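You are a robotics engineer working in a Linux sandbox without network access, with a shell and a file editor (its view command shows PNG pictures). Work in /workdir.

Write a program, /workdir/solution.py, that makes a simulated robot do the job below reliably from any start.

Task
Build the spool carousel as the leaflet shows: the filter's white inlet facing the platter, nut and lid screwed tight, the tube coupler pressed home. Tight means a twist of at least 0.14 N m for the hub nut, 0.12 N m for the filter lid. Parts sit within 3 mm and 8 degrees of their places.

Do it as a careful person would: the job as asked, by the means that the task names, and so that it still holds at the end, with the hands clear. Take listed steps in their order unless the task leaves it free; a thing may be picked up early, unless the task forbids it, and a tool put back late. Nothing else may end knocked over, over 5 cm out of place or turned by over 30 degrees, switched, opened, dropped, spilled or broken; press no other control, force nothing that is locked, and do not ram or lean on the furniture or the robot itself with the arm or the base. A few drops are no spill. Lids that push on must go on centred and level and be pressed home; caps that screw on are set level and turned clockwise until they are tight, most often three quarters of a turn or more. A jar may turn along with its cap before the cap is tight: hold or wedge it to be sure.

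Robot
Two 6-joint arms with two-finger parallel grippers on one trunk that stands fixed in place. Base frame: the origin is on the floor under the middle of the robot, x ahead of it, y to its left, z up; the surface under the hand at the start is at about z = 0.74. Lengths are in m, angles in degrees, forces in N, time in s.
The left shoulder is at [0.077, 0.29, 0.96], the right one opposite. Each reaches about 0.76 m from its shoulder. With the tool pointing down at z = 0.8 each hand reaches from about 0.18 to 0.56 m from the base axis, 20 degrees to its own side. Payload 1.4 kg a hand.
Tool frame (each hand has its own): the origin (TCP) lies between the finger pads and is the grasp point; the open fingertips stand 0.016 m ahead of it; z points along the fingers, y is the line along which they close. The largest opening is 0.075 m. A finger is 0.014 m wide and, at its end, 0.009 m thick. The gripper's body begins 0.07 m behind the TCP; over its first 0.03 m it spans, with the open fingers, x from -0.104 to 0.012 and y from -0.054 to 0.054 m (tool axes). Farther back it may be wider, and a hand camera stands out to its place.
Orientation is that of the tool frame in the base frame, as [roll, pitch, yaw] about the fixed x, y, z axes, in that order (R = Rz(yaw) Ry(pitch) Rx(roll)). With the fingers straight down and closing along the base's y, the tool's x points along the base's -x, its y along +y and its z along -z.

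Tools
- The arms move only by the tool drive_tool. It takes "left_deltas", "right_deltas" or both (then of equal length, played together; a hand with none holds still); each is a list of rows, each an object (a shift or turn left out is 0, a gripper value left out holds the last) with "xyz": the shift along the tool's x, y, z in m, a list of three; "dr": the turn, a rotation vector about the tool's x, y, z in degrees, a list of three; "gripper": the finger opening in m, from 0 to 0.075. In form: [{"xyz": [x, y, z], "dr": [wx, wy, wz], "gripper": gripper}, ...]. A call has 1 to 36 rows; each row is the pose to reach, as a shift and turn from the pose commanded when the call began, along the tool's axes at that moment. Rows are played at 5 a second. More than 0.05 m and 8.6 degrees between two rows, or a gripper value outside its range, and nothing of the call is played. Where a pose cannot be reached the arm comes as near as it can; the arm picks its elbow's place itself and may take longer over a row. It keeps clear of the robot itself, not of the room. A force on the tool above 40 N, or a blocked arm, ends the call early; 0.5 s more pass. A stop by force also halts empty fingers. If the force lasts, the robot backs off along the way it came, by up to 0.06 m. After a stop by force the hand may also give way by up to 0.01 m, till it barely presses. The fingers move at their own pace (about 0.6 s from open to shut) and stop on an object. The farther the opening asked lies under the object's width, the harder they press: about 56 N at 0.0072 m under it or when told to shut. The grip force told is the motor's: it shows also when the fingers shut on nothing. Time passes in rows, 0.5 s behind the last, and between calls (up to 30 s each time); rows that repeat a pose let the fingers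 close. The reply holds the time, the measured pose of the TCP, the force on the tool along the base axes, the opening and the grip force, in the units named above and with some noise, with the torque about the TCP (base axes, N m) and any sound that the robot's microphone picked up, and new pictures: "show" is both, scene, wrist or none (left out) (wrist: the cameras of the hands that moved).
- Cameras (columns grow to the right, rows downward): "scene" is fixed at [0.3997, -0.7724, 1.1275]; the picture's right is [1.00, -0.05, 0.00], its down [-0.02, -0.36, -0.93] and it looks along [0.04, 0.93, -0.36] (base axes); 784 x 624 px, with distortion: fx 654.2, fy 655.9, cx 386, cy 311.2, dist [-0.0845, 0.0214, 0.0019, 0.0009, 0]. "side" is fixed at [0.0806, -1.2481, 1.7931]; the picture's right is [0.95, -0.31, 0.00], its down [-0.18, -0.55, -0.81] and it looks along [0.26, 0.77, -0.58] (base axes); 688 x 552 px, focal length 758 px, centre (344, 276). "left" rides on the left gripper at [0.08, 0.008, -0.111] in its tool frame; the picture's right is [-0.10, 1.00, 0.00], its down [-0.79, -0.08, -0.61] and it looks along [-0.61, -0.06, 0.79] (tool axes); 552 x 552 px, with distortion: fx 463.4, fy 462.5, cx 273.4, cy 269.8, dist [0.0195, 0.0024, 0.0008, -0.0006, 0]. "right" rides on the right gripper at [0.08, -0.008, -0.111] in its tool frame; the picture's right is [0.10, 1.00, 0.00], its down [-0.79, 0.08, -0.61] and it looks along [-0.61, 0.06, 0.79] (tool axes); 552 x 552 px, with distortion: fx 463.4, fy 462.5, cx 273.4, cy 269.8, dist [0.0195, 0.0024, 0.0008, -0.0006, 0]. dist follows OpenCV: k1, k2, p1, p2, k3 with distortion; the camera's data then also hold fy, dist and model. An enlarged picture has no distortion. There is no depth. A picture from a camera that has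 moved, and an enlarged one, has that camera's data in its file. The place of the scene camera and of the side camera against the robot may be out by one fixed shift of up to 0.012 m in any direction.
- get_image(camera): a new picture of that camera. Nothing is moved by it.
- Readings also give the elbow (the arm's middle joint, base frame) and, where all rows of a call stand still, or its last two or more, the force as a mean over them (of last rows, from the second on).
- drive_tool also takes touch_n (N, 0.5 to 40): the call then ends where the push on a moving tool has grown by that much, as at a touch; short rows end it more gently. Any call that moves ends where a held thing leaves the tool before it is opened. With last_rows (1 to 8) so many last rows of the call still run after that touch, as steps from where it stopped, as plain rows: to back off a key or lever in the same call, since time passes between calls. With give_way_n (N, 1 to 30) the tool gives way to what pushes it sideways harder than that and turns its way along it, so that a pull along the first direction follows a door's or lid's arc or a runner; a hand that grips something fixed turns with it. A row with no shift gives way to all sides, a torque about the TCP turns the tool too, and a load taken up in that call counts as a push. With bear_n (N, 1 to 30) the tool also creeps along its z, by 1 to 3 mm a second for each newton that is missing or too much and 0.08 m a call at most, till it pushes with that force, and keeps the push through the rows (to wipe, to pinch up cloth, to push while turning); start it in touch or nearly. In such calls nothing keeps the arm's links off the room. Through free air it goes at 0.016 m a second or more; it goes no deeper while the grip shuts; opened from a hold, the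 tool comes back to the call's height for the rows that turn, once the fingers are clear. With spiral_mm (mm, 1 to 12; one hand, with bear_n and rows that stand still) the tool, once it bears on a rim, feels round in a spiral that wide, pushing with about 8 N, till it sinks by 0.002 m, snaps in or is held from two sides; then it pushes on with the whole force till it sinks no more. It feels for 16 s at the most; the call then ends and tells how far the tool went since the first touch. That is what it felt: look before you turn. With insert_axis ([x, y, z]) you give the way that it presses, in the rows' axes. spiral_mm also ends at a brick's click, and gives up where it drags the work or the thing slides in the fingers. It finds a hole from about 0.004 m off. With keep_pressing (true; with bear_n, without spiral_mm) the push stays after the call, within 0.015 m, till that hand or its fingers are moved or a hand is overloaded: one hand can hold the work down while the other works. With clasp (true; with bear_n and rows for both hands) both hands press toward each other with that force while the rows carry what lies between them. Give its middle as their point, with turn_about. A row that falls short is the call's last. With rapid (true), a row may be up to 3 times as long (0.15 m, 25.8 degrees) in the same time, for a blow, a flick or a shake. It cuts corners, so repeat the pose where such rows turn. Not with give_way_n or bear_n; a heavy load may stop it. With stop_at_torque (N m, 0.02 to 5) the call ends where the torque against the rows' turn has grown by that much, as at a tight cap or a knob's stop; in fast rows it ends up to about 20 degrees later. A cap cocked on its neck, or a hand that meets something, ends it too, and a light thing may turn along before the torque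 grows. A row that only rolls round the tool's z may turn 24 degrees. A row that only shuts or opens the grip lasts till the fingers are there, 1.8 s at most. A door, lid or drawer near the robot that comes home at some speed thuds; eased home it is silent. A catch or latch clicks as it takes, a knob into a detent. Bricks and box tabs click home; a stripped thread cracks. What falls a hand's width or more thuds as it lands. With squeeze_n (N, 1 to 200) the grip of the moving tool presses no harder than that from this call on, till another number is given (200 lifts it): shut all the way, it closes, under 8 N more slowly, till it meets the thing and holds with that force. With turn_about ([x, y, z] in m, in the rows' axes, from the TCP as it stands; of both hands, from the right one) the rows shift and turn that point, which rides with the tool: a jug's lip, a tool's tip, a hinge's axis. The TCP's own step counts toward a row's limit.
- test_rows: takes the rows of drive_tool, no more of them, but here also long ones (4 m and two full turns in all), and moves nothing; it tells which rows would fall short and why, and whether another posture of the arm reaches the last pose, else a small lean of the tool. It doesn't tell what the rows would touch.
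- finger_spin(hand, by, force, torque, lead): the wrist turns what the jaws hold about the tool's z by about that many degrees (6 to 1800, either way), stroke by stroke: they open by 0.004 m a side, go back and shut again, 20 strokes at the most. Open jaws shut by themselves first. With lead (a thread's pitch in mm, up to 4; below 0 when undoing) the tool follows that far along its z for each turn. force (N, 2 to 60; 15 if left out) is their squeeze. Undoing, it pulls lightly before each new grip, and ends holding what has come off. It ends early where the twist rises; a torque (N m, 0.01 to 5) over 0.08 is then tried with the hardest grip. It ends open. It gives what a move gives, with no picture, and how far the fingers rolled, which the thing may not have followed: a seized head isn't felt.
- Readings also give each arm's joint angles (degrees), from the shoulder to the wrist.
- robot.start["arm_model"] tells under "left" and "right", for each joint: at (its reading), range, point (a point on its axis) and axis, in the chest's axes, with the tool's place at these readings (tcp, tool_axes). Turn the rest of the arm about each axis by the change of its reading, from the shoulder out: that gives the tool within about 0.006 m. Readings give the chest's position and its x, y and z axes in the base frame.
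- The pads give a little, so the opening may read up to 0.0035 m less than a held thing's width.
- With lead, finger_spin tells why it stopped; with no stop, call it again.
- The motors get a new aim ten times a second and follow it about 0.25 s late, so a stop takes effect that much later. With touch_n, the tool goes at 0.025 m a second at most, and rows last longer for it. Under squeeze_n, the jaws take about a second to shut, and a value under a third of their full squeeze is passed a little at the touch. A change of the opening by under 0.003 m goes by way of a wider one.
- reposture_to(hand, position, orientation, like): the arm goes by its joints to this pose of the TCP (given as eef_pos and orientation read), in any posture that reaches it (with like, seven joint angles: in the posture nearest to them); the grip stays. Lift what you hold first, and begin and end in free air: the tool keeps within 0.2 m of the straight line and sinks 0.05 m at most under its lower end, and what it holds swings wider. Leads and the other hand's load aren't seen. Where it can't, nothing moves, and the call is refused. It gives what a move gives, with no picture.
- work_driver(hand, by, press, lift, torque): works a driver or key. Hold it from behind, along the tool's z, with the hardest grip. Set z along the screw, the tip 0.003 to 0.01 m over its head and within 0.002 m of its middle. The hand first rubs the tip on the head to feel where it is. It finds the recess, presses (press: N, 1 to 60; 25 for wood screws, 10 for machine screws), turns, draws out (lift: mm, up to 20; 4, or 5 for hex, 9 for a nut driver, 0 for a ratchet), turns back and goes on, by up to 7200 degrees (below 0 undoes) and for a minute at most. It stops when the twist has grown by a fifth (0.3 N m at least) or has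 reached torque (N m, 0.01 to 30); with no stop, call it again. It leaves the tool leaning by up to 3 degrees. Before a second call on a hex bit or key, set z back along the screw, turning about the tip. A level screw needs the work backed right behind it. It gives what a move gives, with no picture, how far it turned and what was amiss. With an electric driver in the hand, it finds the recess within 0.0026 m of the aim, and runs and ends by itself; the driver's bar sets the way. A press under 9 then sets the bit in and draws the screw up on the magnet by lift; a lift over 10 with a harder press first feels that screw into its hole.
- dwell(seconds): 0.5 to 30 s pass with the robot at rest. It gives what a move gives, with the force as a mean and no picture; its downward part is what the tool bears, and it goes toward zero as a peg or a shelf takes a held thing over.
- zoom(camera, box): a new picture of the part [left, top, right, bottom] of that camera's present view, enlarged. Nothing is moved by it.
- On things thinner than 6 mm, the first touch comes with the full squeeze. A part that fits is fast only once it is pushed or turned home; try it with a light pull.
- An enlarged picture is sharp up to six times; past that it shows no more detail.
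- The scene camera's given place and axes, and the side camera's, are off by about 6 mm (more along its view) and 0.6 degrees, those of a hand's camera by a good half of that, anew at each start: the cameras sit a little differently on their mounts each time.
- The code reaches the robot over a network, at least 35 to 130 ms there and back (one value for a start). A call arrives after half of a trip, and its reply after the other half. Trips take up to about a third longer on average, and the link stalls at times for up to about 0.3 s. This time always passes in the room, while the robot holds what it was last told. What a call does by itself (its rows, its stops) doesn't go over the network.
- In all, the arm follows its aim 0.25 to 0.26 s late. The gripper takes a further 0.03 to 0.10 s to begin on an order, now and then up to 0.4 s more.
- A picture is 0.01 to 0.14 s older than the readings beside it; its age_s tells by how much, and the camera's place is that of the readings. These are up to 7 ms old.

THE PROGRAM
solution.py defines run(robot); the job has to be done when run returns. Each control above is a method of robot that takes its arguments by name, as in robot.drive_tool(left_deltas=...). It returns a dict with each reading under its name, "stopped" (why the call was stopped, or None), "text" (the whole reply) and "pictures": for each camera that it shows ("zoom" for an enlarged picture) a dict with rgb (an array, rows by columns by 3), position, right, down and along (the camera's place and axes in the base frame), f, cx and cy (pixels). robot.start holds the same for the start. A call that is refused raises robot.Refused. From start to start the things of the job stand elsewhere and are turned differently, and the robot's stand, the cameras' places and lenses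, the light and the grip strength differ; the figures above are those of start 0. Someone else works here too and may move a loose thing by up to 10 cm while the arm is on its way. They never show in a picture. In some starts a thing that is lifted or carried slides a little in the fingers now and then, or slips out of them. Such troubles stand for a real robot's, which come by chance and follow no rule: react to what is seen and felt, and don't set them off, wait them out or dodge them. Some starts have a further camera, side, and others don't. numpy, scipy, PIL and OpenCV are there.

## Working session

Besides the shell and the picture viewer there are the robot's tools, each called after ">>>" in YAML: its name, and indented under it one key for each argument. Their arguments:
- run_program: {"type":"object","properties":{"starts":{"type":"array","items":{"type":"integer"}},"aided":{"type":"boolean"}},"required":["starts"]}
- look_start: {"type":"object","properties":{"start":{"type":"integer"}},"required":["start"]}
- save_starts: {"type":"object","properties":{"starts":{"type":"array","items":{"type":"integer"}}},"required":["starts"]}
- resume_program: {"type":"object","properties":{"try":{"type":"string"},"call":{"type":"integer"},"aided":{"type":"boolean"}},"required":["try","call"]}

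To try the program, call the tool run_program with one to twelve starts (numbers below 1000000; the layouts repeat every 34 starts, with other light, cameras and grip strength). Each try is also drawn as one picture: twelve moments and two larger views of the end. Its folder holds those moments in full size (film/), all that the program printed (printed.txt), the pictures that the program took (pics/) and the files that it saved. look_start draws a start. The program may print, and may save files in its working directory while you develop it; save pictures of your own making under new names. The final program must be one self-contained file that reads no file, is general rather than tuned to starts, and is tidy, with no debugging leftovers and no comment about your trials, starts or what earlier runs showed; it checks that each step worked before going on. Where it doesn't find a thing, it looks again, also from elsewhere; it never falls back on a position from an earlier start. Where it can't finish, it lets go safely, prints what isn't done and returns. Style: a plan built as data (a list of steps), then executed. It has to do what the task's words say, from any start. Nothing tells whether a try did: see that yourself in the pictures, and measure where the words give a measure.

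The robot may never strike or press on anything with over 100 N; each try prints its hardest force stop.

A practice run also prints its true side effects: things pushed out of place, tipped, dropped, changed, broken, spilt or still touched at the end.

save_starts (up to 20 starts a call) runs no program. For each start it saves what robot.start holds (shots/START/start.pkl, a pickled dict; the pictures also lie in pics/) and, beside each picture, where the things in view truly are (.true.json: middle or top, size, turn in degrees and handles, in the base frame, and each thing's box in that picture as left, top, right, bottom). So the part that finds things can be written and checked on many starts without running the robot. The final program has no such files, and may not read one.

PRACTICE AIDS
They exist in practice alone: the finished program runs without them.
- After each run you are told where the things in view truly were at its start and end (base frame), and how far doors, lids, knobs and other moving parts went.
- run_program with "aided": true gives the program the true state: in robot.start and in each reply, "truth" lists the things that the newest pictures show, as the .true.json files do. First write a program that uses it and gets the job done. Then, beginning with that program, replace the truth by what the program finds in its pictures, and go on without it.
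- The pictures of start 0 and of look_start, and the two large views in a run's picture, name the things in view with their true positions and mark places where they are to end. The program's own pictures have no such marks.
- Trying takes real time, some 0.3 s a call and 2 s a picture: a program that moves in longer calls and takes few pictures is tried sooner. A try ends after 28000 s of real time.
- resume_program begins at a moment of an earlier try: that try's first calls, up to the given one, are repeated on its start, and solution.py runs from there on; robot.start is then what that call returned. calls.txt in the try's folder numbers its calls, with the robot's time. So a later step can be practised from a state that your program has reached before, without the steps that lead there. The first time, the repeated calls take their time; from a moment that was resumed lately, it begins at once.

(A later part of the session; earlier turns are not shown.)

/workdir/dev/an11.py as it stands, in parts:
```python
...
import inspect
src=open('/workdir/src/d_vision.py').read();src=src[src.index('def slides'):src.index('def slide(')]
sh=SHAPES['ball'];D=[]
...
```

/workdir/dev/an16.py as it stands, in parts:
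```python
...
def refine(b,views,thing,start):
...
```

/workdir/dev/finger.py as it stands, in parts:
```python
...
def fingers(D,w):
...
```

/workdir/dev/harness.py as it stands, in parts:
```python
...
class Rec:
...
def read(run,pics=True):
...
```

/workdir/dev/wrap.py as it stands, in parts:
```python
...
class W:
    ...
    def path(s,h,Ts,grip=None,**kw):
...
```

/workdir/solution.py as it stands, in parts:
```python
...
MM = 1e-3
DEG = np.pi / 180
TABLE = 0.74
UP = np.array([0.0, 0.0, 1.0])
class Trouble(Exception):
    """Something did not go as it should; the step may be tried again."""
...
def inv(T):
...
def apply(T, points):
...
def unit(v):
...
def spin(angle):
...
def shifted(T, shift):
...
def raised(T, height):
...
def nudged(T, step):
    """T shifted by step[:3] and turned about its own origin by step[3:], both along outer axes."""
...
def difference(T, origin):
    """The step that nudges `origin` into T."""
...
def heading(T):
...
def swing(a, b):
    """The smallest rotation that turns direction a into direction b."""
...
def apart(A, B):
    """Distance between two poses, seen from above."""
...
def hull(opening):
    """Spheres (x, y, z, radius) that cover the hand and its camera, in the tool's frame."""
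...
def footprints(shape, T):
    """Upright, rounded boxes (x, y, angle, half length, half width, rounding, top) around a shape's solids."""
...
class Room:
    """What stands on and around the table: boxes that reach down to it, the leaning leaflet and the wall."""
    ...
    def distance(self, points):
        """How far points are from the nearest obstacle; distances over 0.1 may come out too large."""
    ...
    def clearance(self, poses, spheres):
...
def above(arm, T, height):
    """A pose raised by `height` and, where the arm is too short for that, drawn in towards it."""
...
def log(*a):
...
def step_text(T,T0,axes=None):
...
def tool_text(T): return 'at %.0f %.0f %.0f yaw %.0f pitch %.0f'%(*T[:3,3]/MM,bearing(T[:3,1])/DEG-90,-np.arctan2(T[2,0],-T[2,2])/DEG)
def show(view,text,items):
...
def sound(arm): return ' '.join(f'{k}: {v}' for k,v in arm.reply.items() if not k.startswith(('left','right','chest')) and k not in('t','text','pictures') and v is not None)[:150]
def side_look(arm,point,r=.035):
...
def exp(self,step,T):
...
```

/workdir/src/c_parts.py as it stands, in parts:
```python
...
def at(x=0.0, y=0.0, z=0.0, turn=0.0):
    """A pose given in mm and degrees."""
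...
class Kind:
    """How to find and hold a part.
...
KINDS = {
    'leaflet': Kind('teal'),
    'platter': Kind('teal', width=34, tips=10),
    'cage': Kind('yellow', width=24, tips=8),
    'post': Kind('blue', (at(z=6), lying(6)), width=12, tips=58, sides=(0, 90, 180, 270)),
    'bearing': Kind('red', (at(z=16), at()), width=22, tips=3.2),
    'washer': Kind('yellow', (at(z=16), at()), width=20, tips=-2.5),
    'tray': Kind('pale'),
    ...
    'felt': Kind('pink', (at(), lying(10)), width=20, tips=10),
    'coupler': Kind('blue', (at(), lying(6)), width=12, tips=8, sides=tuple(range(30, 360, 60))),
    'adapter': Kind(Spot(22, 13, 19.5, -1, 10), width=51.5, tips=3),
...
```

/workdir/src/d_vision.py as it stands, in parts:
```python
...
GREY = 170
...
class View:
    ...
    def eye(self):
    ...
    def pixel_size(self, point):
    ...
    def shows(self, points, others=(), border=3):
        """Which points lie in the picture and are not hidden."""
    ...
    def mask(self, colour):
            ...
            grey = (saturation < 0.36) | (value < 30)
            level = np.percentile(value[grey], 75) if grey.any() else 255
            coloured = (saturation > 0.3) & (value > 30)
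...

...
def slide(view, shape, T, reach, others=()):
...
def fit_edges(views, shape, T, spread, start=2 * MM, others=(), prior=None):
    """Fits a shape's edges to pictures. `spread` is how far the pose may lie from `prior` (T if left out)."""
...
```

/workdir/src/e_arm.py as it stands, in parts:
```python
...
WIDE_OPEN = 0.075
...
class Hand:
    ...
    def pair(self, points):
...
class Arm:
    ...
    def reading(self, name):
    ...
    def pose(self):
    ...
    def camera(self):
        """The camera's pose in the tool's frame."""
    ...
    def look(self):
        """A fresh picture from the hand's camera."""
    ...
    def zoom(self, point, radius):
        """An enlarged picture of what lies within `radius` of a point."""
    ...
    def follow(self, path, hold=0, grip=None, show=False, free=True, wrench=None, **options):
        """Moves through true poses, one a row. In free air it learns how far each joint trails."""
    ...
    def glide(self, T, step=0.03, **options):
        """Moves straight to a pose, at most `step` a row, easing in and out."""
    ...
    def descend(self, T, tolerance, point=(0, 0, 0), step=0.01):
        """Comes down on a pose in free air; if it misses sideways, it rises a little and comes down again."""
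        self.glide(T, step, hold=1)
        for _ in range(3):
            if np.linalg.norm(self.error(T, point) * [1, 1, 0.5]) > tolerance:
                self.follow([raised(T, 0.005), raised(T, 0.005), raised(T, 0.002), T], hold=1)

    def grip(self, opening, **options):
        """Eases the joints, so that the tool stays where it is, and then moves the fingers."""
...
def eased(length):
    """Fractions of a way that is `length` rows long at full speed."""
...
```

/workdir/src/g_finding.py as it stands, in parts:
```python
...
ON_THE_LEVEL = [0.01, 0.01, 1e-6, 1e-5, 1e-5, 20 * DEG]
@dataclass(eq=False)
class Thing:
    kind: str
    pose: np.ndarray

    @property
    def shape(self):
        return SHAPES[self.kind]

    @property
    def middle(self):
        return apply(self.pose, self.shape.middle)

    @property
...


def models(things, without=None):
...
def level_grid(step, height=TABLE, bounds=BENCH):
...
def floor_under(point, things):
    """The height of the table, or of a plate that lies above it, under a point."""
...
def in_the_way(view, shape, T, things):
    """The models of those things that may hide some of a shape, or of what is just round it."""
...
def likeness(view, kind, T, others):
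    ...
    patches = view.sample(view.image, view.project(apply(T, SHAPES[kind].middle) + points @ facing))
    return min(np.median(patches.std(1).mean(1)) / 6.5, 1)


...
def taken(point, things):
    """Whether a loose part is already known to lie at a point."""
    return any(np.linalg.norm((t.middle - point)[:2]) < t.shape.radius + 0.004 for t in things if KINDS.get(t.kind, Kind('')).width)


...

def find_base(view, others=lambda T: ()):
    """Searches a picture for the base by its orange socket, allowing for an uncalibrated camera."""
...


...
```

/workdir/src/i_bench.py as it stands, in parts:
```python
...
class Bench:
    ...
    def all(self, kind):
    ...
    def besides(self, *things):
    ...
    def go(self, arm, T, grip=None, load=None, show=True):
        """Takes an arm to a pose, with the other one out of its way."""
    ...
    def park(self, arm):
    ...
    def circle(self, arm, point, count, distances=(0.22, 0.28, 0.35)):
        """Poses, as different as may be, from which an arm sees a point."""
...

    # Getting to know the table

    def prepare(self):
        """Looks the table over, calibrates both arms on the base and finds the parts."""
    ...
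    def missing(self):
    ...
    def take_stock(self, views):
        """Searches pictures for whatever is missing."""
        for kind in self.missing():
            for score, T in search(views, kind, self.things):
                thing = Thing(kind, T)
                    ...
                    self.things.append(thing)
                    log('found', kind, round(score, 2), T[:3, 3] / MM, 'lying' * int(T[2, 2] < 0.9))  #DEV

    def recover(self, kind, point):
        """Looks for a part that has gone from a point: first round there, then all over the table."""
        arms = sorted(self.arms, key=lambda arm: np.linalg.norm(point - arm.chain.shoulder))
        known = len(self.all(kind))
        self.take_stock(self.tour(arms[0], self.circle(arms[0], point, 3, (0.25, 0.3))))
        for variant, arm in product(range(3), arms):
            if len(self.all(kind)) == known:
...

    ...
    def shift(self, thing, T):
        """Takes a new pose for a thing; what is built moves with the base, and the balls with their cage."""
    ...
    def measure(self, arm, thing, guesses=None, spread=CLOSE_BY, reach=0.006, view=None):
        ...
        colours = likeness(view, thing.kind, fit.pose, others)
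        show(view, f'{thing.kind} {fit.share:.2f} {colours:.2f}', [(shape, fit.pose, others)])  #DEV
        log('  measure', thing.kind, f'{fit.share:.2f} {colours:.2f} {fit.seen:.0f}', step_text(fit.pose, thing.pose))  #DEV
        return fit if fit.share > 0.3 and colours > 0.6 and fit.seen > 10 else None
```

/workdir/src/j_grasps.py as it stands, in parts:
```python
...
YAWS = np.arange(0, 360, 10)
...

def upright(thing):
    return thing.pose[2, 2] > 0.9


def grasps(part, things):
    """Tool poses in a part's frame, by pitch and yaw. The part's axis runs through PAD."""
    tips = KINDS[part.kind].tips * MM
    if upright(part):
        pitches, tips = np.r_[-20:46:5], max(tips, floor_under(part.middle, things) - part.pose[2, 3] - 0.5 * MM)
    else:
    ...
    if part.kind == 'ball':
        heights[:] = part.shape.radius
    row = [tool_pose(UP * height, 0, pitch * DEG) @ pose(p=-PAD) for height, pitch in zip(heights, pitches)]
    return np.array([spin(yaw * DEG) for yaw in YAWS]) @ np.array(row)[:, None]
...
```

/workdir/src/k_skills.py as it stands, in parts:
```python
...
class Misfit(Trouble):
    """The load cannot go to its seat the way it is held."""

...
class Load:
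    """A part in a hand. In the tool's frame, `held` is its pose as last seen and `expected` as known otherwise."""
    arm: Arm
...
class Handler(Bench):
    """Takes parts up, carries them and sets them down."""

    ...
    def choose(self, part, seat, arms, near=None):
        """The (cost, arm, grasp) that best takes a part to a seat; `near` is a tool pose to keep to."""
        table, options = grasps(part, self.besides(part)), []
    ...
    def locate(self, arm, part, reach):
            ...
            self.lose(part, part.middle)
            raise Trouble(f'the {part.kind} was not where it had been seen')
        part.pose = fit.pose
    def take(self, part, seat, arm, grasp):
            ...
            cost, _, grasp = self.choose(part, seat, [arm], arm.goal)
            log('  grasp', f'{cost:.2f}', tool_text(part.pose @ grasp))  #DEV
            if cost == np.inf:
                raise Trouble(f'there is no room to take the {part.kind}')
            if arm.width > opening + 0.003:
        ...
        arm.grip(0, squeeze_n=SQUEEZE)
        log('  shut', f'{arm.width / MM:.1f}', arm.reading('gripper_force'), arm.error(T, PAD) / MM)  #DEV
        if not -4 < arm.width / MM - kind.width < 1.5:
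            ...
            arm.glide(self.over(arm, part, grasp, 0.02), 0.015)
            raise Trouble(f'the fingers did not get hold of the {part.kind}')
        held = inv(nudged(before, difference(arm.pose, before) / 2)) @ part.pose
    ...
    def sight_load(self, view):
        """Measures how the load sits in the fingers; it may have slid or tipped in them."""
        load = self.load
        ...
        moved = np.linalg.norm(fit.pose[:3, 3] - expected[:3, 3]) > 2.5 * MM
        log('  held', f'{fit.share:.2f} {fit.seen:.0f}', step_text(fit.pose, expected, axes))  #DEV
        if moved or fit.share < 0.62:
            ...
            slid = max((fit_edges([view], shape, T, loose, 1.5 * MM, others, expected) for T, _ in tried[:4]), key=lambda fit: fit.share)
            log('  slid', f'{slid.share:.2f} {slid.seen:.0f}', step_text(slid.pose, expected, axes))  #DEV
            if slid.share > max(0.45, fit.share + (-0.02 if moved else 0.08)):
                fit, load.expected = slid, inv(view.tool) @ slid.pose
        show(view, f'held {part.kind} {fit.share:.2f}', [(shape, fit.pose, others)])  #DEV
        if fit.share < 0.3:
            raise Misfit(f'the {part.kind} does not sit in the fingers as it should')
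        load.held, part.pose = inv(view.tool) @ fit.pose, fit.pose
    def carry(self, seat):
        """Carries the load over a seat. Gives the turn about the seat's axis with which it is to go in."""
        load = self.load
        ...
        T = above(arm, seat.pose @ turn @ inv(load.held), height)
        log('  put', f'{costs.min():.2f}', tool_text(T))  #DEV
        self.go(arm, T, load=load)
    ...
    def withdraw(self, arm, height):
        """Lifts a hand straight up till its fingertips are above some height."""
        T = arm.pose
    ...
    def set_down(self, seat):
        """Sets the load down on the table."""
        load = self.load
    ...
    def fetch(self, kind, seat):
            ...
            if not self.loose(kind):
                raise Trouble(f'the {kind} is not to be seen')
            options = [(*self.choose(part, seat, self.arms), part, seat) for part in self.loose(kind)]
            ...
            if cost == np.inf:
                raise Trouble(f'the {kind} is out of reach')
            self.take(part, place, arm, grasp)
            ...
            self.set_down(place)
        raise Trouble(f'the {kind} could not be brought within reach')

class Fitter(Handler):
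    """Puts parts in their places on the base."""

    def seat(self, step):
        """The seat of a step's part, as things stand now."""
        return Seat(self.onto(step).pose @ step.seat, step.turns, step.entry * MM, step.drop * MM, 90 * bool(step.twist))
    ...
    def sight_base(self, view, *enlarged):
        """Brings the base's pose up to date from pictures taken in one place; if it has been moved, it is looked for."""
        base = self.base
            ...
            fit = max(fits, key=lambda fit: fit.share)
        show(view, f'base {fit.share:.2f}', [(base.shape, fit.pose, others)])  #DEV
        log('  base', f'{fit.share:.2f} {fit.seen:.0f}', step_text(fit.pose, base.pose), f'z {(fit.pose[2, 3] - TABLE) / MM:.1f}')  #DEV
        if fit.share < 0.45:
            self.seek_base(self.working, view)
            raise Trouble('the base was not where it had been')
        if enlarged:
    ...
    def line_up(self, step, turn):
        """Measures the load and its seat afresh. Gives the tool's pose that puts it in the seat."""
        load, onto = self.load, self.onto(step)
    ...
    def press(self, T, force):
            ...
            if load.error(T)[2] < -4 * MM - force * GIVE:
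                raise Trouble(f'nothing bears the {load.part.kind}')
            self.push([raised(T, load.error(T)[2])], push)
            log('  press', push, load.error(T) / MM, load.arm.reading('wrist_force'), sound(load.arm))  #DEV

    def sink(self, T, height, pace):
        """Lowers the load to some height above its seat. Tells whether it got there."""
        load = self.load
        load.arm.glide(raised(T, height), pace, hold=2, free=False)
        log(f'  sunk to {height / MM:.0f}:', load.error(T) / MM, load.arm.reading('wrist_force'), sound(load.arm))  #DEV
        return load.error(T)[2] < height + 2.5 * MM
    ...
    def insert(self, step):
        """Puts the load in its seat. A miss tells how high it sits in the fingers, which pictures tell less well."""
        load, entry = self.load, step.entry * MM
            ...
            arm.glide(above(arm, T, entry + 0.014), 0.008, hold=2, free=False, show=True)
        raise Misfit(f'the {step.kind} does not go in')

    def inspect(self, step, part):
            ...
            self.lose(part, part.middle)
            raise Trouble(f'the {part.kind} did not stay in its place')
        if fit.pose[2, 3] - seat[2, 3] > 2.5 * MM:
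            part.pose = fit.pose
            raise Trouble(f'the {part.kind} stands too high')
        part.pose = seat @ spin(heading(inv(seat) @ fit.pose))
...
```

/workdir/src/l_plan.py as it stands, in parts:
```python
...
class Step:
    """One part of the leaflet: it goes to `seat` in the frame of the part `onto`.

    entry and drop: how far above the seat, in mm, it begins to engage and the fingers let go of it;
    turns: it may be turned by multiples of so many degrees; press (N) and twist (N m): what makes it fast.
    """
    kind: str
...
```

```bash
cd /workdir && mkdir -p old && cp -r src old/src_022 && python3 - <<'E'
import re
def sub(path,old,new,count=1):
    s=open(path).read();assert s.count(old)>=1,(path,old);open(path,'w').write(s.replace(old,new,count))
# vision
sub('src/d_vision.py',"level = np.percentile(value[grey], 75) if grey.any() else 255","level = max(np.percentile(value[grey], 75), 0.7 * GREY) if grey.any() else GREY")
# arm
sub('src/e_arm.py','''        """Comes down on a pose in free air; if it misses sideways, it rises a little and comes down again."""
        self.glide(T, step, hold=1)
        for _ in range(3):
            if np.linalg.norm(self.error(T, point) * [1, 1, 0.5]) > tolerance:
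                self.follow([raised(T, 0.005), raised(T, 0.005), raised(T, 0.002), T], hold=1)
''','''        """Comes down on a pose in free air; if it misses, it draws back a little and comes down again."""
        self.glide(T, step, hold=1)
        back = 0.002 * UP - 0.005 * T[:3, 2]
        for _ in range(3):
            if np.linalg.norm(self.error(T, point) * [1, 1, 0.5]) > tolerance:
                self.follow([shifted(T, back * t) for t in (1, 1, 0.4, 0)], hold=1)
''')
# parts
sub('src/c_parts.py',"width=20, tips=-2.5)","width=20, tips=-4)")
sub('src/c_parts.py',"width=12, tips=8, sides=tuple(range(30","width=12, tips=9.5, sides=tuple(range(30")
# finding
sub('src/g_finding.py','''class Thing:
    kind: str
    pose: np.ndarray

''','''class Thing:
    """Something on the table; `wound` is how many degrees it has been screwed on, `fast` that it is tight or snapped in."""
    kind: str
    pose: np.ndarray
    wound: float = 0.0
    fast: bool = False

''')
sub('src/g_finding.py','''    @property
    def top(self):
        return apply(self.pose, self.shape.corners)[:, 2].max()
''','''    @property
    def top(self):
        return apply(self.pose, self.shape.corners)[:, 2].max()

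    @property
    def upright(self):
        return self.pose[2, 2] > 0.9
''')
sub('src/g_finding.py',"mean(1)) / 6.5, 1)","mean(1)) / 7.8, 1)")
sub('src/g_finding.py','''    """Whether a loose part is already known to lie at a point."""
    return any(np.linalg.norm((t.middle - point)[:2]) < t.shape.radius + 0.004 for t in things if KINDS.get(t.kind, Kind('')).width)
''','''    """Whether a part is already known to lie at a point. On a wide one that is built in, another may have fallen."""
    return any(np.linalg.norm((t.middle - point)[:2]) < min(t.shape.radius, 0.02 if t.pose[2, 3] > TABLE + 0.004 else 1) + 0.004
               for t in things if t.kind not in ('base', 'tray', 'leaflet'))
''')
# bench
sub('src/i_bench.py','''        """Searches pictures for whatever is missing."""
        for kind in self.missing():''','''        """Searches pictures for whatever is missing."""
        known = len(self.things)
        for kind in self.missing():''')
sub('src/i_bench.py',''''lying' * int(T[2, 2] < 0.9))  #DEV

''',''''lying' * int(T[2, 2] < 0.9))  #DEV
        for thing in reversed(self.things[known:]):
            if thing.kind == 'post' and thing.upright and self.all('tray'):
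                thing.pose = raised(thing.pose, floor_under(thing.middle, self.things) - thing.pose[2, 3])
            if thing.kind in ('post', 'tray'):
                thing.pose = refine(views, thing, self.things)

''')
sub('src/g_finding.py','''def find_base(view''','''def refine(views, thing, things):
    """A thing's pose from the nearest few pictures together; one alone misjudges how far off a tall or long thing is."""
    shape, others, dots = thing.shape, models(things, thing), apply(thing.pose, thing.shape.dots[::10])
    near = sorted((view for view in views if view.shows(dots).mean() > 0.6), key=lambda view: view.pixel_size(thing.middle))[:4]
    guesses = [thing.pose] + [slide(view, shape, thing.pose, 0.015, others)[0] for view in near]
    return max((fit_edges(near, shape, T, ON_THE_LEVEL, 3 * MM, others) for T in guesses), key=lambda fit: fit.share).pose


def find_base(view''')
sub('src/i_bench.py','''    # Getting to know the table
''','''    def looks(self, arm, point, count, distances, load=None):
        """Pictures of a point, for as long as they are asked for: from where the hand is, then from round about."""
        yield arm.look()
        for T in self.circle(arm, point, count, distances):
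            self.go(arm, T, load=load)
            yield arm.look()

    # Getting to know the table
''')
sub('src/i_bench.py',"colours > 0.6 and fit.seen","colours > 0.5 and fit.seen")
sub('src/i_bench.py','''    def recover(self, kind, point):''','''    def lose(self, part):
        """Forgets a part that is not where it was thought to be, and looks for it."""
        self.things.remove(part)
        self.mistakes.append((part.kind, part.middle))
        self.recover(part.kind, np.r_[part.middle[:2], TABLE])

    def recover(self, kind, point):''')
# grasps
sub('src/j_grasps.py','''def upright(thing):
    return thing.pose[2, 2] > 0.9


''','')
sub('src/j_grasps.py',"if upright(part):","if part.upright:")
sub('src/j_grasps.py',"part.pose[2, 3] - 0.5 * MM)","part.pose[2, 3] - 1.5 * MM)")
sub('src/j_grasps.py',"        heights[:] = part.shape.radius\n","""        caged = any(t.kind == 'cage' and apart(t.pose, part.pose) < t.shape.radius + 0.01 for t in things)
        heights[:] = part.shape.radius + 3.5 * MM * caged
""")
E
rm src/k_skills.py src/l_plan.py
cat > src/k_handling.py <<'E'


# ---------------------------------------------------------------------------------------------
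# Taking parts up and setting them down
# ---------------------------------------------------------------------------------------------

SQUEEZE = 25


class Misfit(Trouble):
    """The load cannot go to its seat the way it is held."""


@dataclass(eq=False)
class Load:
    """A part in a hand. In the tool's frame, `held` is its pose as last seen and `expected` as known otherwise."""
    arm: Arm
    part: Thing
    held: np.ndarray
    expected: np.ndarray
    width: float

    @property
    def spheres(self):
        dots = apply(self.held, self.part.shape.dots[::4])
        return np.c_[dots, np.full(len(dots), 2 * MM)]

    @property
    def gone(self):
        return self.arm.width < self.width - 0.005

    def update(self):
        self.part.pose = self.arm.pose @ self.held

    def feel(self):
        """Checks that the part is still in the fingers."""
        self.update()
        if self.gone:
            raise Trouble(f'the {self.part.kind} slipped out of the fingers')

    def height(self, T):
        """How far the part is above where it would be with the tool at T."""
        return self.arm.error(T, self.held[:3, 3])[2]

    def push(self, path, force):
        """Moves along a path, at the height at which the part is now, while pushing it down."""
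        push, height = -UP * force, self.height(path[0])
        torque = np.cross(path[-1][:3, :3] @ self.held[:3, 3], push)
        self.arm.follow([raised(T, height) for T in path], hold=1, free=False, wrench=np.r_[push, torque])


class Handler(Bench):
    """Takes parts up, carries them and sets them down."""

    def __init__(self, robot, plan):
        super().__init__(robot, plan)
        self.load, self.tried = None, []

    def choose(self, part, seat, arms, near=None):
        """The (cost, arm, grasp) that best takes a part to a seat; `near` is a tool pose to keep to."""
        table, options = grasps(part, self.besides(part)), []
        poses = part.pose @ table
        for arm in arms:
            room = self.room(arm, part)
            costs = taking_effort(arm, part, table, room)
            rows = np.isfinite(costs).any(1)
            if part.kind == 'ball':
                costs += putting_effort(arm, part.kind, grasps(part, []), seat, room).min()
            else:
                costs[rows] += best_turned(putting_effort(arm, part.kind, table[rows], seat, room), seat.turns)
            for tried_arm, T in self.tried:
                if tried_arm is arm and np.linalg.norm(T[:3, 3] - part.middle) < 0.05:
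                    costs += 3 * np.exp(-4 * unlike(poses, T) ** 2)
            change = 0 if near is None else 3 * np.minimum(unlike(poses, near), 0.5)
            best = np.unravel_index((costs + change).argmin(), costs.shape)
            options.append((costs[best], arm, table[best]))
        return min(options, key=lambda option: option[0])

    def over(self, arm, part, grasp, gap):
        """The tool's pose for a grasp, raised till the fingertips are `gap` above the part and what it sits on."""
        T = part.pose @ grasp
        return above(arm, T, self.top_at(part.pose, 0.01) + gap - apply(T, [[0.006, 0, 0.016], [-0.006, 0, 0.016]])[:, 2].min())

    def top_at(self, T, radius):
        """The height of the highest thing that stands within some radius of a pose."""
        return max((t.top for t in self.things if apart(t.pose, T) < radius and t.kind not in ('leaflet', 'tray')), default=TABLE)

    def locate(self, arm, part, reach):
        fit = self.measure(arm, part, reach=reach)
        if fit is None:
            self.lose(part)
            raise Trouble(f'the {part.kind} was not where it had been seen')
        part.pose = fit.pose

    def seize(self, part, seat, arm, grasp):
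        """Shuts the fingers on a part, in such a way that it can go to a seat."""
        kind = KINDS[part.kind]
        opening = min(kind.width * MM + ELBOW_ROOM, WIDE_OPEN)
        T, room = self.over(arm, part, grasp, 0.025), self.room(arm)
        lookouts = [above(arm, T, height) for height in np.arange(0, 0.1, 0.01)]
        self.go(arm, lookouts[(room.clearance(lookouts, hull(WIDE_OPEN)) > 0.012).argmax()], WIDE_OPEN)
        self.track_around(arm.look(), part.middle)
        for reach in (0.01, 0.003):
            self.locate(arm, part, reach)
            cost, _, grasp = self.choose(part, seat, [arm], arm.goal)
            log('  grasp', f'{cost:.2f}', tool_text(part.pose @ grasp))  #DEV
            if cost == np.inf:
                raise Trouble(f'there is no room to take the {part.kind}')
            if arm.width > opening + 0.003:
                arm.grip(opening, squeeze_n=SQUEEZE)
            T = self.over(arm, part, grasp, 0.006)
            change = difference(T, arm.goal)
            if np.linalg.norm(change[3:]) > 12 * DEG:
                self.go(arm, T, show=False)
            elif np.linalg.norm(change[:3]) > 3 * MM or np.linalg.norm(change[3:]) > 3 * DEG:
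                arm.glide(T, 0.015, hold=1)
        T = part.pose @ grasp
        self.tried.append((arm, T))
        arm.descend(T, 1.2 * MM, PAD)
        log('  down', arm.error(T, PAD) / MM, 'q3 %.0f' % (arm.q[2] / DEG))  #DEV
        before = arm.pose
        arm.grip(0, squeeze_n=SQUEEZE)
        log('  shut', f'{arm.width / MM:.1f}', arm.reading('gripper_force'), arm.error(T, PAD) / MM)  #DEV
        if not -4 < arm.width / MM - kind.width < 1.5:
            arm.grip(opening)
            raise Trouble(f'the fingers did not get hold of the {part.kind}')
        held = inv(nudged(before, difference(arm.pose, before) / 2)) @ part.pose
        held = pose(swing(held[:3, 2], held[:3, 2] * [1, 0, 1]) @ held[:3, :3], held[:3, 3] * [1, 0, 1])
        self.load = Load(arm, part, held, held, arm.width)

    def lift(self):
        arm = self.load.arm
        arm.follow([above(arm, arm.goal, 0.035 * t) for t in eased(3)], hold=1, free=False)
        self.load.feel()

    def sight_load(self, view):
        """Measures how the load sits in the fingers; it may have slid or tipped in them."""
        load = self.load
        load.update()
        part, shape, across = load.part, load.part.shape, unit(view.tool[:3, 1] * [1, 1, 0])
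        axes = np.kron(np.eye(2), np.c_[np.cross(across, UP), across, UP])
        firm, loose = (axes @ np.diag(np.square(np.r_[np.array(shifts) * MM, np.array(turns) * DEG])) @ axes.T
                       for shifts, turns in (((0.8, 0.4, 0.6), (0.6, 1.5, 3)), ((2.5, 0.4, 4), (1, 6, 4))))
        others, expected = in_the_way(view, shape, part.pose, self.besides(part)), view.tool @ load.expected
        fit = fit_edges([view], shape, slide(view, shape, part.pose, 0.003, others)[0], firm, 1.2 * MM, others, expected)
        moved = np.linalg.norm(fit.pose[:3, 3] - expected[:3, 3]) > 2.5 * MM
        log('  held', f'{fit.share:.2f} {fit.seen:.0f}', step_text(fit.pose, expected, axes))  #DEV
        if moved or fit.share < 0.62:
            pad = apply(view.tool, PAD)
            guesses = [raised(nudged(pose(p=pad), np.r_[0, 0, 0, across * tilt * DEG]) @ shifted(expected, -pad), -sink * MM)
                       for sink in (-4, 0, 4, 8, 12) for tilt in (-10, 0, 10)]
            tried = sorted((slide(view, shape, T, 0.005, others) for T in guesses), key=lambda pair: -pair[1])
            slid = max((fit_edges([view], shape, T, loose, 1.5 * MM, others, expected) for T, _ in tried[:4]), key=lambda fit: fit.share)
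            log('  slid', f'{slid.share:.2f} {slid.seen:.0f}', step_text(slid.pose, expected, axes))  #DEV
            if slid.share > max(0.45, fit.share + (-0.02 if moved else 0.08)):
                fit, load.expected = slid, inv(view.tool) @ slid.pose
        show(view, f'held {part.kind} {fit.share:.2f}', [(shape, fit.pose, others)])  #DEV
        if fit.share < 0.3:
            raise Misfit(f'the {part.kind} does not sit in the fingers as it should')
        load.held, part.pose = inv(view.tool) @ fit.pose, fit.pose

    def carry(self, seat):
        """Carries the load over a seat. Gives the turn about the seat's axis with which it is to go in."""
        load = self.load
        arm, part, turns = load.arm, load.part, np.array([spin(yaw * DEG) for yaw in YAWS])
        room = self.room(arm, part)
        if part.kind == 'ball':
            table, middle = grasps(Thing('ball', seat.pose), []), part.shape.middle
            R = table[:, 0][putting_effort(arm, 'ball', table, seat, room).min(1).argmin()][:3, :3].T
            load.held = load.expected = pose(R, apply(load.held, middle) - R @ middle)
        costs = putting_effort(arm, part.kind, turns @ inv(load.held), replace(seat, drop=seat.drop + 1.5 * MM), room)
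        costs[YAWS % seat.turns > 0] = np.inf
        if costs.min() == np.inf:
            raise Misfit(f'there is no room to put the {part.kind} down')
        turn = turns[costs.argmin()]
        nearby = [t.top for t in self.built if apart(t.pose, seat.pose) < 0.06]
        height = max([seat.entry + HOVER] + [top + 0.008 - seat.pose[2, 3] for top in nearby])
        T = above(arm, seat.pose @ turn @ inv(load.held), height)
        log('  put', f'{costs.min():.2f}', tool_text(T))  #DEV
        self.go(arm, T, load=load)
        load.feel()
        return turn

    def release(self):
        """Lets go of the load, opening as far as there is room, and lifts the hand clear of it."""
        load, self.load = self.load, None
        arm, part = load.arm, load.part
        load.update()
        room, openings = self.room(arm, part), np.minimum((KINDS[part.kind].width + np.array([20, 14, 8])) * MM, WIDE_OPEN)
        gaps = np.array([room.clearance(arm.pose, hull(opening))[0] for opening in openings])
        arm.grip(openings[(gaps > min(4 * MM, gaps[-1] - 0.5 * MM)).argmax()])
        self.withdraw(arm, self.top_at(part.pose, 0.01))

    def withdraw(self, arm, height):
        """Lifts a hand straight up till its fingertips are above some height."""
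        T = arm.pose
        rise = max(height + 0.012 - apply(T, [0, 0, 0.016])[2], 0.005)
        arm.follow([above(arm, T, rise * t) for t in eased(rise / 0.012)], hold=2, show=True)

    def free_seats(self, part):
        """Some free places on the table, among the other parts, where a part may be set down."""
        points = level_grid(0.02, bounds=((0.24, 0.58), (-0.36, 0.42))).reshape(-1, 3)
        points = points[(points[:, :2] @ self.area.equations[:, :2].T + self.area.equations[:, 2]).max(1) < 0.02]
        boxes = [box for t in self.besides(part) if t.kind != 'leaflet' for box in footprints(t.shape, t.pose)]
        gaps = Room(boxes + self.clutter, self.all('leaflet')[0].pose, self.wall).distance(points) - part.shape.radius
        merit = np.minimum(gaps, 0.03 + 1.4 * part.shape.middle[2]) - 0.1 * np.linalg.norm(points[:, :2] - [0.38, 0], axis=1)
        seats = []
        for i in np.argsort(-merit):
            if gaps[i] > 0.012 and len(seats) < 6 and all(np.linalg.norm(points[i] - s.pose[:3, 3]) > 0.07 for s in seats):
                seats.append(Seat(pose(p=points[i])))
        return seats

    def set_down(self, seat):
        """Sets the load down on the table."""
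        load = self.load
        arm, part = load.arm, load.part
        turn = self.carry(seat)
        with suppress(Misfit):
            self.sight_load(arm.zoom(part.middle, part.shape.size + 0.01))
        T = seat.pose @ turn @ inv(load.held)
        arm.glide(raised(T, 0.005), 0.01, hold=1)
        arm.glide(raised(T, -0.002), 0.003, hold=1, free=False)
        self.release()
        part.pose = pose(p=[*part.pose[:2, 3], TABLE]) @ spin(heading(part.pose))

    def put_aside(self):
        """Sets the load down on any free place that the hand gets to."""
        for seat in self.free_seats(self.load.part):
            with suppress(Misfit):
                return self.set_down(seat)
        raise Trouble(f'there is no free place for the {self.load.part.kind}')

    def detours(self, part, seat, limit):
        """Ways to make a part easier to fit, by first setting it, or a tall neighbour, on a free place."""
        tall = [t for t in self.besides(part, *self.built) if t.kind == 'post' and min(apart(t.pose, T) for T in (part.pose, seat.pose)) < 0.16]
        options = []
        for mover in [part] + tall:
            was, places = mover.pose, self.free_seats(mover)
            if mover is part and seat.turns == 360:
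                places = [Seat(place.pose @ spin(turn * DEG), 360) for place in places for turn in range(0, 360, 45)]
            for place in places:
                cost, arm, grasp = self.choose(mover, place, self.arms)
                if cost < limit:
                    mover.pose = place.pose
                    cost = 0.4 * cost + self.choose(part, seat, self.arms)[0] + {'washer': 10, 'post': 3}.get(mover.kind, 2)
                    mover.pose = was
                    options.append((cost, arm, grasp, mover, place))
        return options

    def fetch(self, kind, seat):
        """Picks up a part for a seat; where that is awkward or out of reach, after a detour."""
        for _ in range(4):
            if not self.loose(kind):
                self.recover(kind, self.base.middle)
            if not self.loose(kind):
                raise Trouble(f'the {kind} is not to be seen')
            best = min(((*self.choose(part, seat, self.arms), part, seat) for part in self.loose(kind)), key=lambda option: option[0])
            if best[0] > AWKWARD:
                best = min([best] + self.detours(best[3], seat, best[0]), key=lambda option: option[0])
            cost, arm, grasp, part, place = best
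            log(part.kind, arm.name, f'{cost:.2f}', tool_text(part.pose @ grasp), f'VIA {place.pose[:2, 3]}' * (place is not seat))  #DEV
            if cost == np.inf:
                raise Trouble(f'the {kind} is out of reach')
            self.seize(part, place, arm, grasp)
            self.lift()
            if place is seat:
                return
            self.set_down(place)
        raise Trouble(f'the {kind} could not be brought within reach')
E
cat >> src/j_grasps.py <<'E'


def unlike(poses, T):
    """Roughly the angle by which each of some poses is turned from T."""
    return np.linalg.norm(poses[..., :3, :3] - T[:3, :3], axis=(-2, -1))
E
cat > src/l_screwing.py <<'E'


# ---------------------------------------------------------------------------------------------
# Screwing
# ---------------------------------------------------------------------------------------------

@dataclass(frozen=True)
class Thread:
    """length and pitch are in mm, twist is what counts as tight in N m, and play is how far,
    in degrees, the part that bears the thread can turn either way from its middle."""
    length: float
    pitch: float
    twist: float
    play: float = 0.0

    @property
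    def angle(self):
        return 360 * self.length / self.pitch


class Winder:
    """Turns a load on its thread, in strokes between which the fingers open and go back. Angles are in degrees."""

    WRIST_FRICTION = 0.07
    GAP = 15 * MM

    def __init__(self, load, thread, T, room):
        self.load, self.thread, self.seat, self.angle = load, thread, T @ load.held, 0.0
        self.start = load.height(T) + 0.7 * MM + self.sunk
        angles = np.arange(-240, 241, 5)
        costs = effort(load.arm, np.array([self.tool(a) for a in angles]), room, load.width + self.GAP, thread.length * MM, 0)
        barred = angles[costs > min(costs[angles == 0][0] + 3, 12)]
        self.ends = min(barred[barred > 0], default=245) - 5, max(barred[barred < 0], default=-245) + 5
        log('  range', self.ends, load.arm.q / DEG)  #DEV

    @property
    def sunk(self):
        return min(max(self.load.part.wound, 0) / self.thread.angle, 1) * self.thread.length * MM

    def tool(self, angle, height=0.0):
        return raised(self.seat, height) @ spin(angle * DEG) @ inv(self.load.held)

    def turn(self, by, force):
        """Turns clockwise (back, if `by` is negative) as far as the stroke goes. Gives the torque against that."""
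        end = np.clip(self.angle - by, *sorted(self.ends))
        self.load.push([self.tool(a) for a in np.linspace(self.angle, end, int(abs(by) / 8.1) + 2)[1:]], force)
        self.load.feel()
        self.load.part.wound += self.angle - end
        self.angle = end
        log(f'  turn {self.load.part.wound:.0f} at {end:.0f}', self.load.arm.error(self.tool(end), self.load.held[:3, 3]) / MM, self.load.arm.reading('wrist_force'), self.load.arm.reading('torque'), sound(self.load.arm))  #DEV
        return self.load.arm.reading('torque')[2]

    def stroke(self, by, force):
        """Turns like `turn`, with a new grip first if the stroke is at its end."""
        begin, end = self.ends[::int(np.sign(by))]
        if abs(self.angle - end) < 3:
            self.regrip(begin)
        return self.turn(by, force)

    def regrip(self, towards):
        """Takes a new grip, a whole number of lobes further round."""
        load, height = self.load, self.start - self.sunk
        arm, lobe = load.arm, load.part.shape.period / DEG
        back = np.trunc((towards - self.angle) / lobe) * lobe
        if back == 0:
            raise Trouble(f'there is no room to turn the {load.part.kind}')
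        arm.grip(load.width + self.GAP)
        arm.follow([self.tool(self.angle + back * t, height + 4 * MM * t) for t in eased(abs(back) / 8)], hold=1)
        self.angle += back
        arm.descend(self.tool(self.angle, height), 2 * MM, PAD)
        log('  back', arm.error(self.tool(self.angle, height), PAD) / MM)  #DEV
        arm.grip(0, squeeze_n=SQUEEZE)
        log('  shut', f'{arm.width / MM:.1f}')  #DEV
        if abs(arm.width - load.width) > 3 * MM:
            raise Trouble(f'the fingers did not get hold of the {load.part.kind} again')

    def tighten(self):
        """Turns till the twist is well over what counts as tight, or stays over it. Tells whether it came to that."""
        part, thread, torques = self.load.part, self.thread, [self.WRIST_FRICTION] * 8
        while part.wound < thread.angle + 720:
            twists = (np.array(torques[-8:]) - np.percentile(torques, 30)) / thread.twist
            if twists[-1] > 3 or twists[-2:].min() > 2 or twists.min() > 1.3:
                return True
            by, force = (3, 9) if twists[-1] > 0.65 else (40, 4) if part.wound < 0.85 * thread.angle else (8, 4)
            torques.append(self.stroke(by, force))
        return False

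    def relax(self):
        """Turns back till no twist is left, and then to the middle of the play."""
        wound = self.load.part.wound
        for _ in range(10):
            if self.turn(-2, 3) < 0.02:
                break
        self.turn(-self.thread.play, 0)
        self.load.part.wound = wound

    def undo(self):
        part = self.load.part
        part.wound = min(part.wound, self.thread.angle)
        while part.wound > -60:
            self.stroke(-40, 0)
E
cat > src/m_fitting.py <<'E'


# ---------------------------------------------------------------------------------------------
# Fitting parts
# ---------------------------------------------------------------------------------------------

GIVE = 0.25 * MM
ATTEMPTS = 8


@dataclass(frozen=True, eq=False)
class Step:
    """One part of the leaflet: it goes to `seat` in the frame of the part `onto`.

    entry and drop: how far above the seat, in mm, it begins to engage and the fingers let go of it;
    turns: it may be turned by multiples of so many degrees; press (N at the most) or thread: what makes it fast.
    """
    kind: str
    onto: str
    seat: np.ndarray
    entry: float
    drop: float = 0.0
    turns: int = 10
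    press: float = 0.0
    thread: Thread = None


class Fitter(Handler):
    """Puts parts in their places on the base."""

    def __init__(self, robot, plan):
        super().__init__(robot, plan)
        self.mishaps = Trouble, robot.Refused, ValueError

    def seat(self, step):
        """The seat of a step's part, as things stand now."""
        return Seat(self.onto(step).pose @ step.seat, step.turns, step.entry * MM, step.drop * MM, 90 * bool(step.thread))

    def onto(self, step):
        return next(t for t in self.built if t.kind == step.onto)

    # Lining up

    def sight_base(self, view, *enlarged):
        """Brings the base's pose up to date from pictures taken in one place; if it has been moved, it is looked for."""
        base = self.base
        others = in_the_way(view, base.shape, base.pose, self.besides(base))
        level = pose(p=[*base.pose[:2, 3], TABLE]) @ spin(heading(base.pose))
        spread = [3 * MM, 3 * MM, 0.8 * MM, 0.2 * DEG, 0.2 * DEG, 2 * DEG]
        fit = fit_edges([view], base.shape, level, spread, 2 * MM, others)
        if fit.share < 0.7:
            fits = [fit_edges([view], base.shape, slide(view, base.shape, level, 0.012, others)[0], spread, 3 * MM, others), fit]
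            fit = max(fits, key=lambda fit: fit.share)
        show(view, f'base {fit.share:.2f}', [(base.shape, fit.pose, others)])  #DEV
        log('  base', f'{fit.share:.2f} {fit.seen:.0f}', step_text(fit.pose, base.pose), f'z {(fit.pose[2, 3] - TABLE) / MM:.1f}')  #DEV
        if fit.share < 0.45:
            self.seek_base(self.working)
            raise Trouble('the base was not where it had been')
        if enlarged:
            wide = fit  #DEV
            fit = fit_edges([view, *enlarged], base.shape, fit.pose, spread, 0.6 * MM, others, level)
            log('  close', f'{fit.share:.2f} {fit.seen:.0f}', step_text(fit.pose, wide.pose))  #DEV
        self.shift(base, fit.pose)

    def seek_base(self, arm):
        """Looks for the base, first from where the hand is and then from higher up."""
        base, load = self.base, self.load
        on_top = [(part.shape, inv(base.pose) @ part.pose) for part in self.built[1:]]
        for view in self.looks(arm, base.middle, 6, (0.3, 0.38), load):
            carried = [(load.part.shape, arm.pose @ load.held)] if load else []
            fit = find_base(view, lambda B: carried + [(shape, B @ local) for shape, local in on_top])
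            if fit:
                log('  base found', f'{fit.share:.2f}', step_text(fit.pose, base.pose))  #DEV
                self.shift(base, pose(p=[*fit.pose[:2, 3], TABLE]) @ spin(heading(fit.pose)))
                return

    def line_up(self, step, turn):
        """Measures the load and its seat afresh. Gives the tool's pose that puts it in the seat."""
        load, onto = self.load, self.onto(step)
        arm, part = load.arm, load.part
        load.feel()
        wide, entry = arm.look(), raised(self.seat(step).pose, step.entry * MM)[:3, 3]
        view = arm.zoom((part.middle + entry) / 2, part.shape.size + np.linalg.norm(part.middle - entry) / 2 + 0.006)
        self.sight_load(view)
        self.sight_base(wide, view)
        if onto is not self.base:
            spread = [1 * MM, 1 * MM, 0.2 * MM, 0.3 * DEG, 0.3 * DEG, 5 * DEG]
            fit = self.measure(arm, onto, spread=spread, reach=0.002, view=None if onto.shape.size > 0.05 else view)
            if fit:
                self.shift(onto, fit.pose)
        seat = self.seat(step).pose @ turn
        if step.turns == 10:
            seat = seat @ spin(heading(inv(seat) @ part.pose))
        return seat @ inv(load.held)

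    # Putting in

    def insert(self, step):
        """Puts the load in its seat. A miss tells how high it sits in the fingers, which pictures tell less well."""
        load, entry = self.load, step.entry * MM
        arm = load.arm
        turn = self.carry(self.seat(step))
        for _ in range(5):
            T = self.line_up(step, turn)
            arm.descend(raised(T, entry + 5 * MM), 1.2 * MM, load.held[:3, 3])
            log('  settled', arm.error(T, load.held[:3, 3]) / MM)  #DEV
            T = self.line_up(step, turn)
            log('  before', arm.error(T, load.held[:3, 3]) / MM, 'q3 %.0f' % (arm.q[2] / DEG))  #DEV
            load.part.wound = 0
            self.lower(step, T)
            if self.fasten(step, T):
                return
            log('  MISS')  #DEV
            side_look(arm, load.part.middle)  #DEV
            excess, sight = entry - 0.5 * MM - load.height(T), arm.camera[:3, 3] - load.held[:3, 3]
            if abs(excess) < 5 * MM:
                load.expected = load.held = shifted(load.held, 0.7 * excess * sight / (arm.pose[2, :3] @ sight))
            self.back_out(step, T)
        raise Misfit(f'the {step.kind} does not go in')

    def back_out(self, step, T):
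        arm = self.load.arm
        arm.goal = arm.pose
        arm.glide(above(arm, arm.pose, step.entry * MM + 0.014 - self.load.height(T)), 0.008, hold=2, free=False, show=True)

    def sink(self, T, height, pace):
        """Lowers the load to some height above its seat. Tells whether it got there."""
        load = self.load
        load.arm.glide(raised(T, height), pace, hold=2, free=False)
        log(f'  sunk to {height / MM:.0f}:', load.arm.error(T, load.held[:3, 3]) / MM, load.arm.reading('wrist_force'), sound(load.arm))  #DEV
        return load.height(T) < height + 2.5 * MM

    def lower(self, step, T):
        """Lowers the load slowly through the mouth of its seat and, if it goes in, the rest of the way."""
        first = step.entry - 8 if step.thread else max(step.entry - 6, step.drop)
        if self.sink(T, first * MM, 0.003) and first > step.drop and not step.thread:
            self.sink(T, step.drop * MM, 0.008)

    def fasten(self, step, T):
        """Brings a load that is in the mouth of its seat home. Tells whether it got there."""
        load = self.load
        if step.thread:
            return self.screw(step.thread, T)
        if step.press and load.height(T) < max(step.entry - 3, 8) * MM:
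            self.press(T, step.press)
            return load.part.fast or load.height(T) < 2 * MM
        if step.drop + 2.5 < load.height(T) / MM < step.entry - 4:
            self.press(T, 7)
            self.sink(T, step.drop * MM, 0.004)
        return load.height(T) < (step.drop + (4.5 if step.kind == 'ball' else 2.5)) * MM

    def press(self, T, force):
        """Presses the load down harder and harder, up to some force or till just after it snaps in, and eases off."""
        load = self.load
        for push in range(3, int(force) + 1, 4):
            snapped = load.part.fast
            if load.height(T) < -5 * MM - push * GIVE:
                raise Misfit(f'nothing bears the {load.part.kind}')
            load.push([T], push)
            log('  press', push, load.arm.error(T, load.held[:3, 3]) / MM, load.arm.reading('wrist_force'), sound(load.arm))  #DEV
            load.part.fast = snapped or 'snap' in str(load.arm.reply.get('heard'))
            if snapped:
                break
        load.push([T], 0)
        log('  eased', load.arm.error(T, load.held[:3, 3]) / MM)  #DEV

    def screw(self, thread, T):
        """Screws the load tight. If it jams early or never gets tight, it is screwed off again."""
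        load = self.load
        for force in (6, 3):
            load.push([T], force)
            log('  bear', force, load.arm.error(T, load.held[:3, 3]) / MM)  #DEV
        if load.height(T) > (thread.length + 3.5) * MM:
            return False
        try:
            winder = Winder(load, thread, T, self.room(load.arm, load.part))
            if winder.tighten() and load.part.wound > 0.6 * thread.angle:
                load.part.fast = True
                winder.relax()
            else:
                winder.undo()
        except self.mishaps:
            self.release()
            raise
        return load.part.fast

    # Checking

    def examine(self, step, part):
        """Looks for a part in its seat, if need be from several sides. Takes its pose and tells whether it is there."""
        arm, rises = self.working, [0] if part.kind == 'ball' else [0, 3, 7, 12]
        spread = [0.6 * MM, 0.6 * MM, (max(rises) + 0.1) * MM, 2 * DEG, 2 * DEG, 10 * DEG]
        part.pose = self.seated(step, part.pose)
        for view in self.looks(arm, part.middle, 3, (0.18, 0.22)):
            self.built.append(part)
            try:
                self.sight_base(view)
            finally:
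                self.built.remove(part)
            view = arm.zoom(part.middle + UP * 0.004, part.shape.size + 0.014)
            fit = self.measure(arm, part, [raised(part.pose, rise * MM) for rise in rises], spread, 0.002, view)
            if fit:
                part.pose = raised(self.seated(step, fit.pose), fit.pose[2, 3] - part.pose[2, 3])
                return True
        return False

    def seated(self, step, T):
        """The pose of a step's part in its seat, turned as it is at T."""
        seat = self.seat(step).pose
        return seat @ spin(heading(inv(seat) @ T))

    def stands_proud(self, step, part):
        return not part.fast and part.pose[2, 3] - self.seat(step).pose[2, 3] > (3.5 + step.drop / 2) * MM

    def inspect(self, step, part):
        """Checks that a part that has been let go sits in its place, and counts it as built."""
        found = self.examine(step, part)
        side_look(self.working, part.middle)  #DEV
        if not found and not part.fast:
            self.lose(part)
            raise Trouble(f'the {part.kind} did not stay in its place')
        if self.stands_proud(step, part):
            raise Trouble(f'the {part.kind} stands too high')
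        part.pose = self.seated(step, part.pose)
        self.built.append(part)

    # Carrying out a step

    def attempt(self, step):
        """Goes on with a step from wherever its part is: on the table, in the hand or already in its seat."""
        seat = self.seat(step)
        part = next((t for t in self.loose(step.kind) if t.upright and apart(t.pose, seat.pose) < 4 * MM), None)
        if self.load is None and part is None:
            self.fetch(step.kind, seat)
        if self.load and not self.load.part.fast:
            self.insert(step)
        elif self.load is None and not part.fast and (step.press or step.thread or self.stands_proud(step, part)):
            self.seize(part, seat, *self.choose(part, seat, self.arms)[1:])
            T = self.seated(step, part.pose) @ inv(self.load.held)
            if not self.fasten(step, T):
                self.back_out(step, T)
                self.insert(step)
        if self.load:
            part = self.load.part
            self.load.feel()
            self.release()
        self.inspect(step, part)

    def regain(self, step, mishap):
        """Sets things right after a mishap, so that a step can be attempted again."""
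        arm, load = self.working, self.load
        if arm is None:
            return
        arm.take(arm.robot.dwell(seconds=1.0))
        if load is None:
            self.withdraw(arm, self.top_at(arm.pose, 0.04))
        elif load.gone:
            self.release()
            in_seat = load.part.kind == step.kind and apart(load.part.pose, self.seat(step).pose) < 0.03
            if not (in_seat and self.examine(step, load.part)):
                self.lose(load.part)
        elif not load.part.fast and (isinstance(mishap, Misfit) or load.part.kind != step.kind):
            self.put_aside()

    def perform(self, step):
        self.tried, mishap = [], None
        log('STEP', step.kind, 't', max(arm.reply['t'] for arm in self.arms))  #DEV
        for _ in range(ATTEMPTS):
            try:
                if mishap:
                    self.regain(step, mishap)
                return self.attempt(step)
            except self.mishaps as error:
                mishap = error
                log('TROUBLE', error if isinstance(error, Trouble) else traceback.format_exc())  #DEV
        raise Trouble(str(mishap))

    def finish(self):
        """Sets down whatever is still held, and takes the hand away."""
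        with suppress(*self.mishaps):
            if self.load and not self.load.gone and not self.load.part.fast:
                self.put_aside()
        with suppress(*self.mishaps):
            if self.load:
                self.release()
        with suppress(*self.mishaps):
            if self.working:
                self.park(self.working)
E
cat > src/n_plan.py <<'E'


# ---------------------------------------------------------------------------------------------
# The plan
# ---------------------------------------------------------------------------------------------

PLAN = [
    Step('cage', 'base', at(z=6), entry=61),
    *[Step('ball', 'cage', at(turn=pocket) @ at(42), entry=4, drop=4) for pocket in range(0, 360, 60)],
    Step('platter', 'base', at(z=25), entry=42),
    Step('adapter', 'platter', at(z=4), entry=22),
    Step('bearing', 'base', at(z=44), entry=23, drop=5),
    Step('washer', 'base', at(z=51), entry=16, drop=6.5),
    Step('nut', 'base', at(z=53), entry=14, thread=Thread(length=8, pitch=1.25, twist=0.14)),
    Step('post', 'base', at(120, 0, 6), entry=20, turns=90, press=11),
    Step('housing', 'base', at(120, 0, 72), entry=14, turns=360, press=11),
    Step('felt', 'housing', at(z=18), entry=20, drop=12),
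    Step('lid', 'housing', at(z=32), entry=6, thread=Thread(length=3, pitch=1.5, twist=0.12, play=6)),
    Step('coupler', 'lid', at(z=6.7), entry=6, press=27),
]


def run(robot):
    fitter, left = Fitter(robot, PLAN), list(PLAN)
    try:
        fitter.prepare()
        while left:
            fitter.perform(left[0])
            left.pop(0)
    except fitter.mishaps as mishap:
        print(f'Stopped: {mishap}.')
    finally:
        fitter.finish()
    print('Not fitted: ' + ', '.join(step.kind for step in left) + '.' if left else 'The carousel is built.')
E
cat > dev/t6.py <<'E'
SIDE=True
_run=run
def run(robot):
    r=_R[0]=Rec(robot);r.scene=robot.start['pictures']['scene'];t0=time.time()
    try: _run(r)
    except Exception: log('CRASH',traceback.format_exc());print('CRASH',traceback.format_exc()[-300:])
    log('END real %.0f'%(time.time()-t0))
E
python3 dev/build.py t6.py && python3 -m pyflakes solution.py 2>/dev/null | head; python3 -c "
import ast;ast.parse(open('solution.py').read());print('ok')"; grep -n "self.feel\|upright(" src/*.py
```

```text
ok
src/g_finding.py:33:    def upright(self):
```

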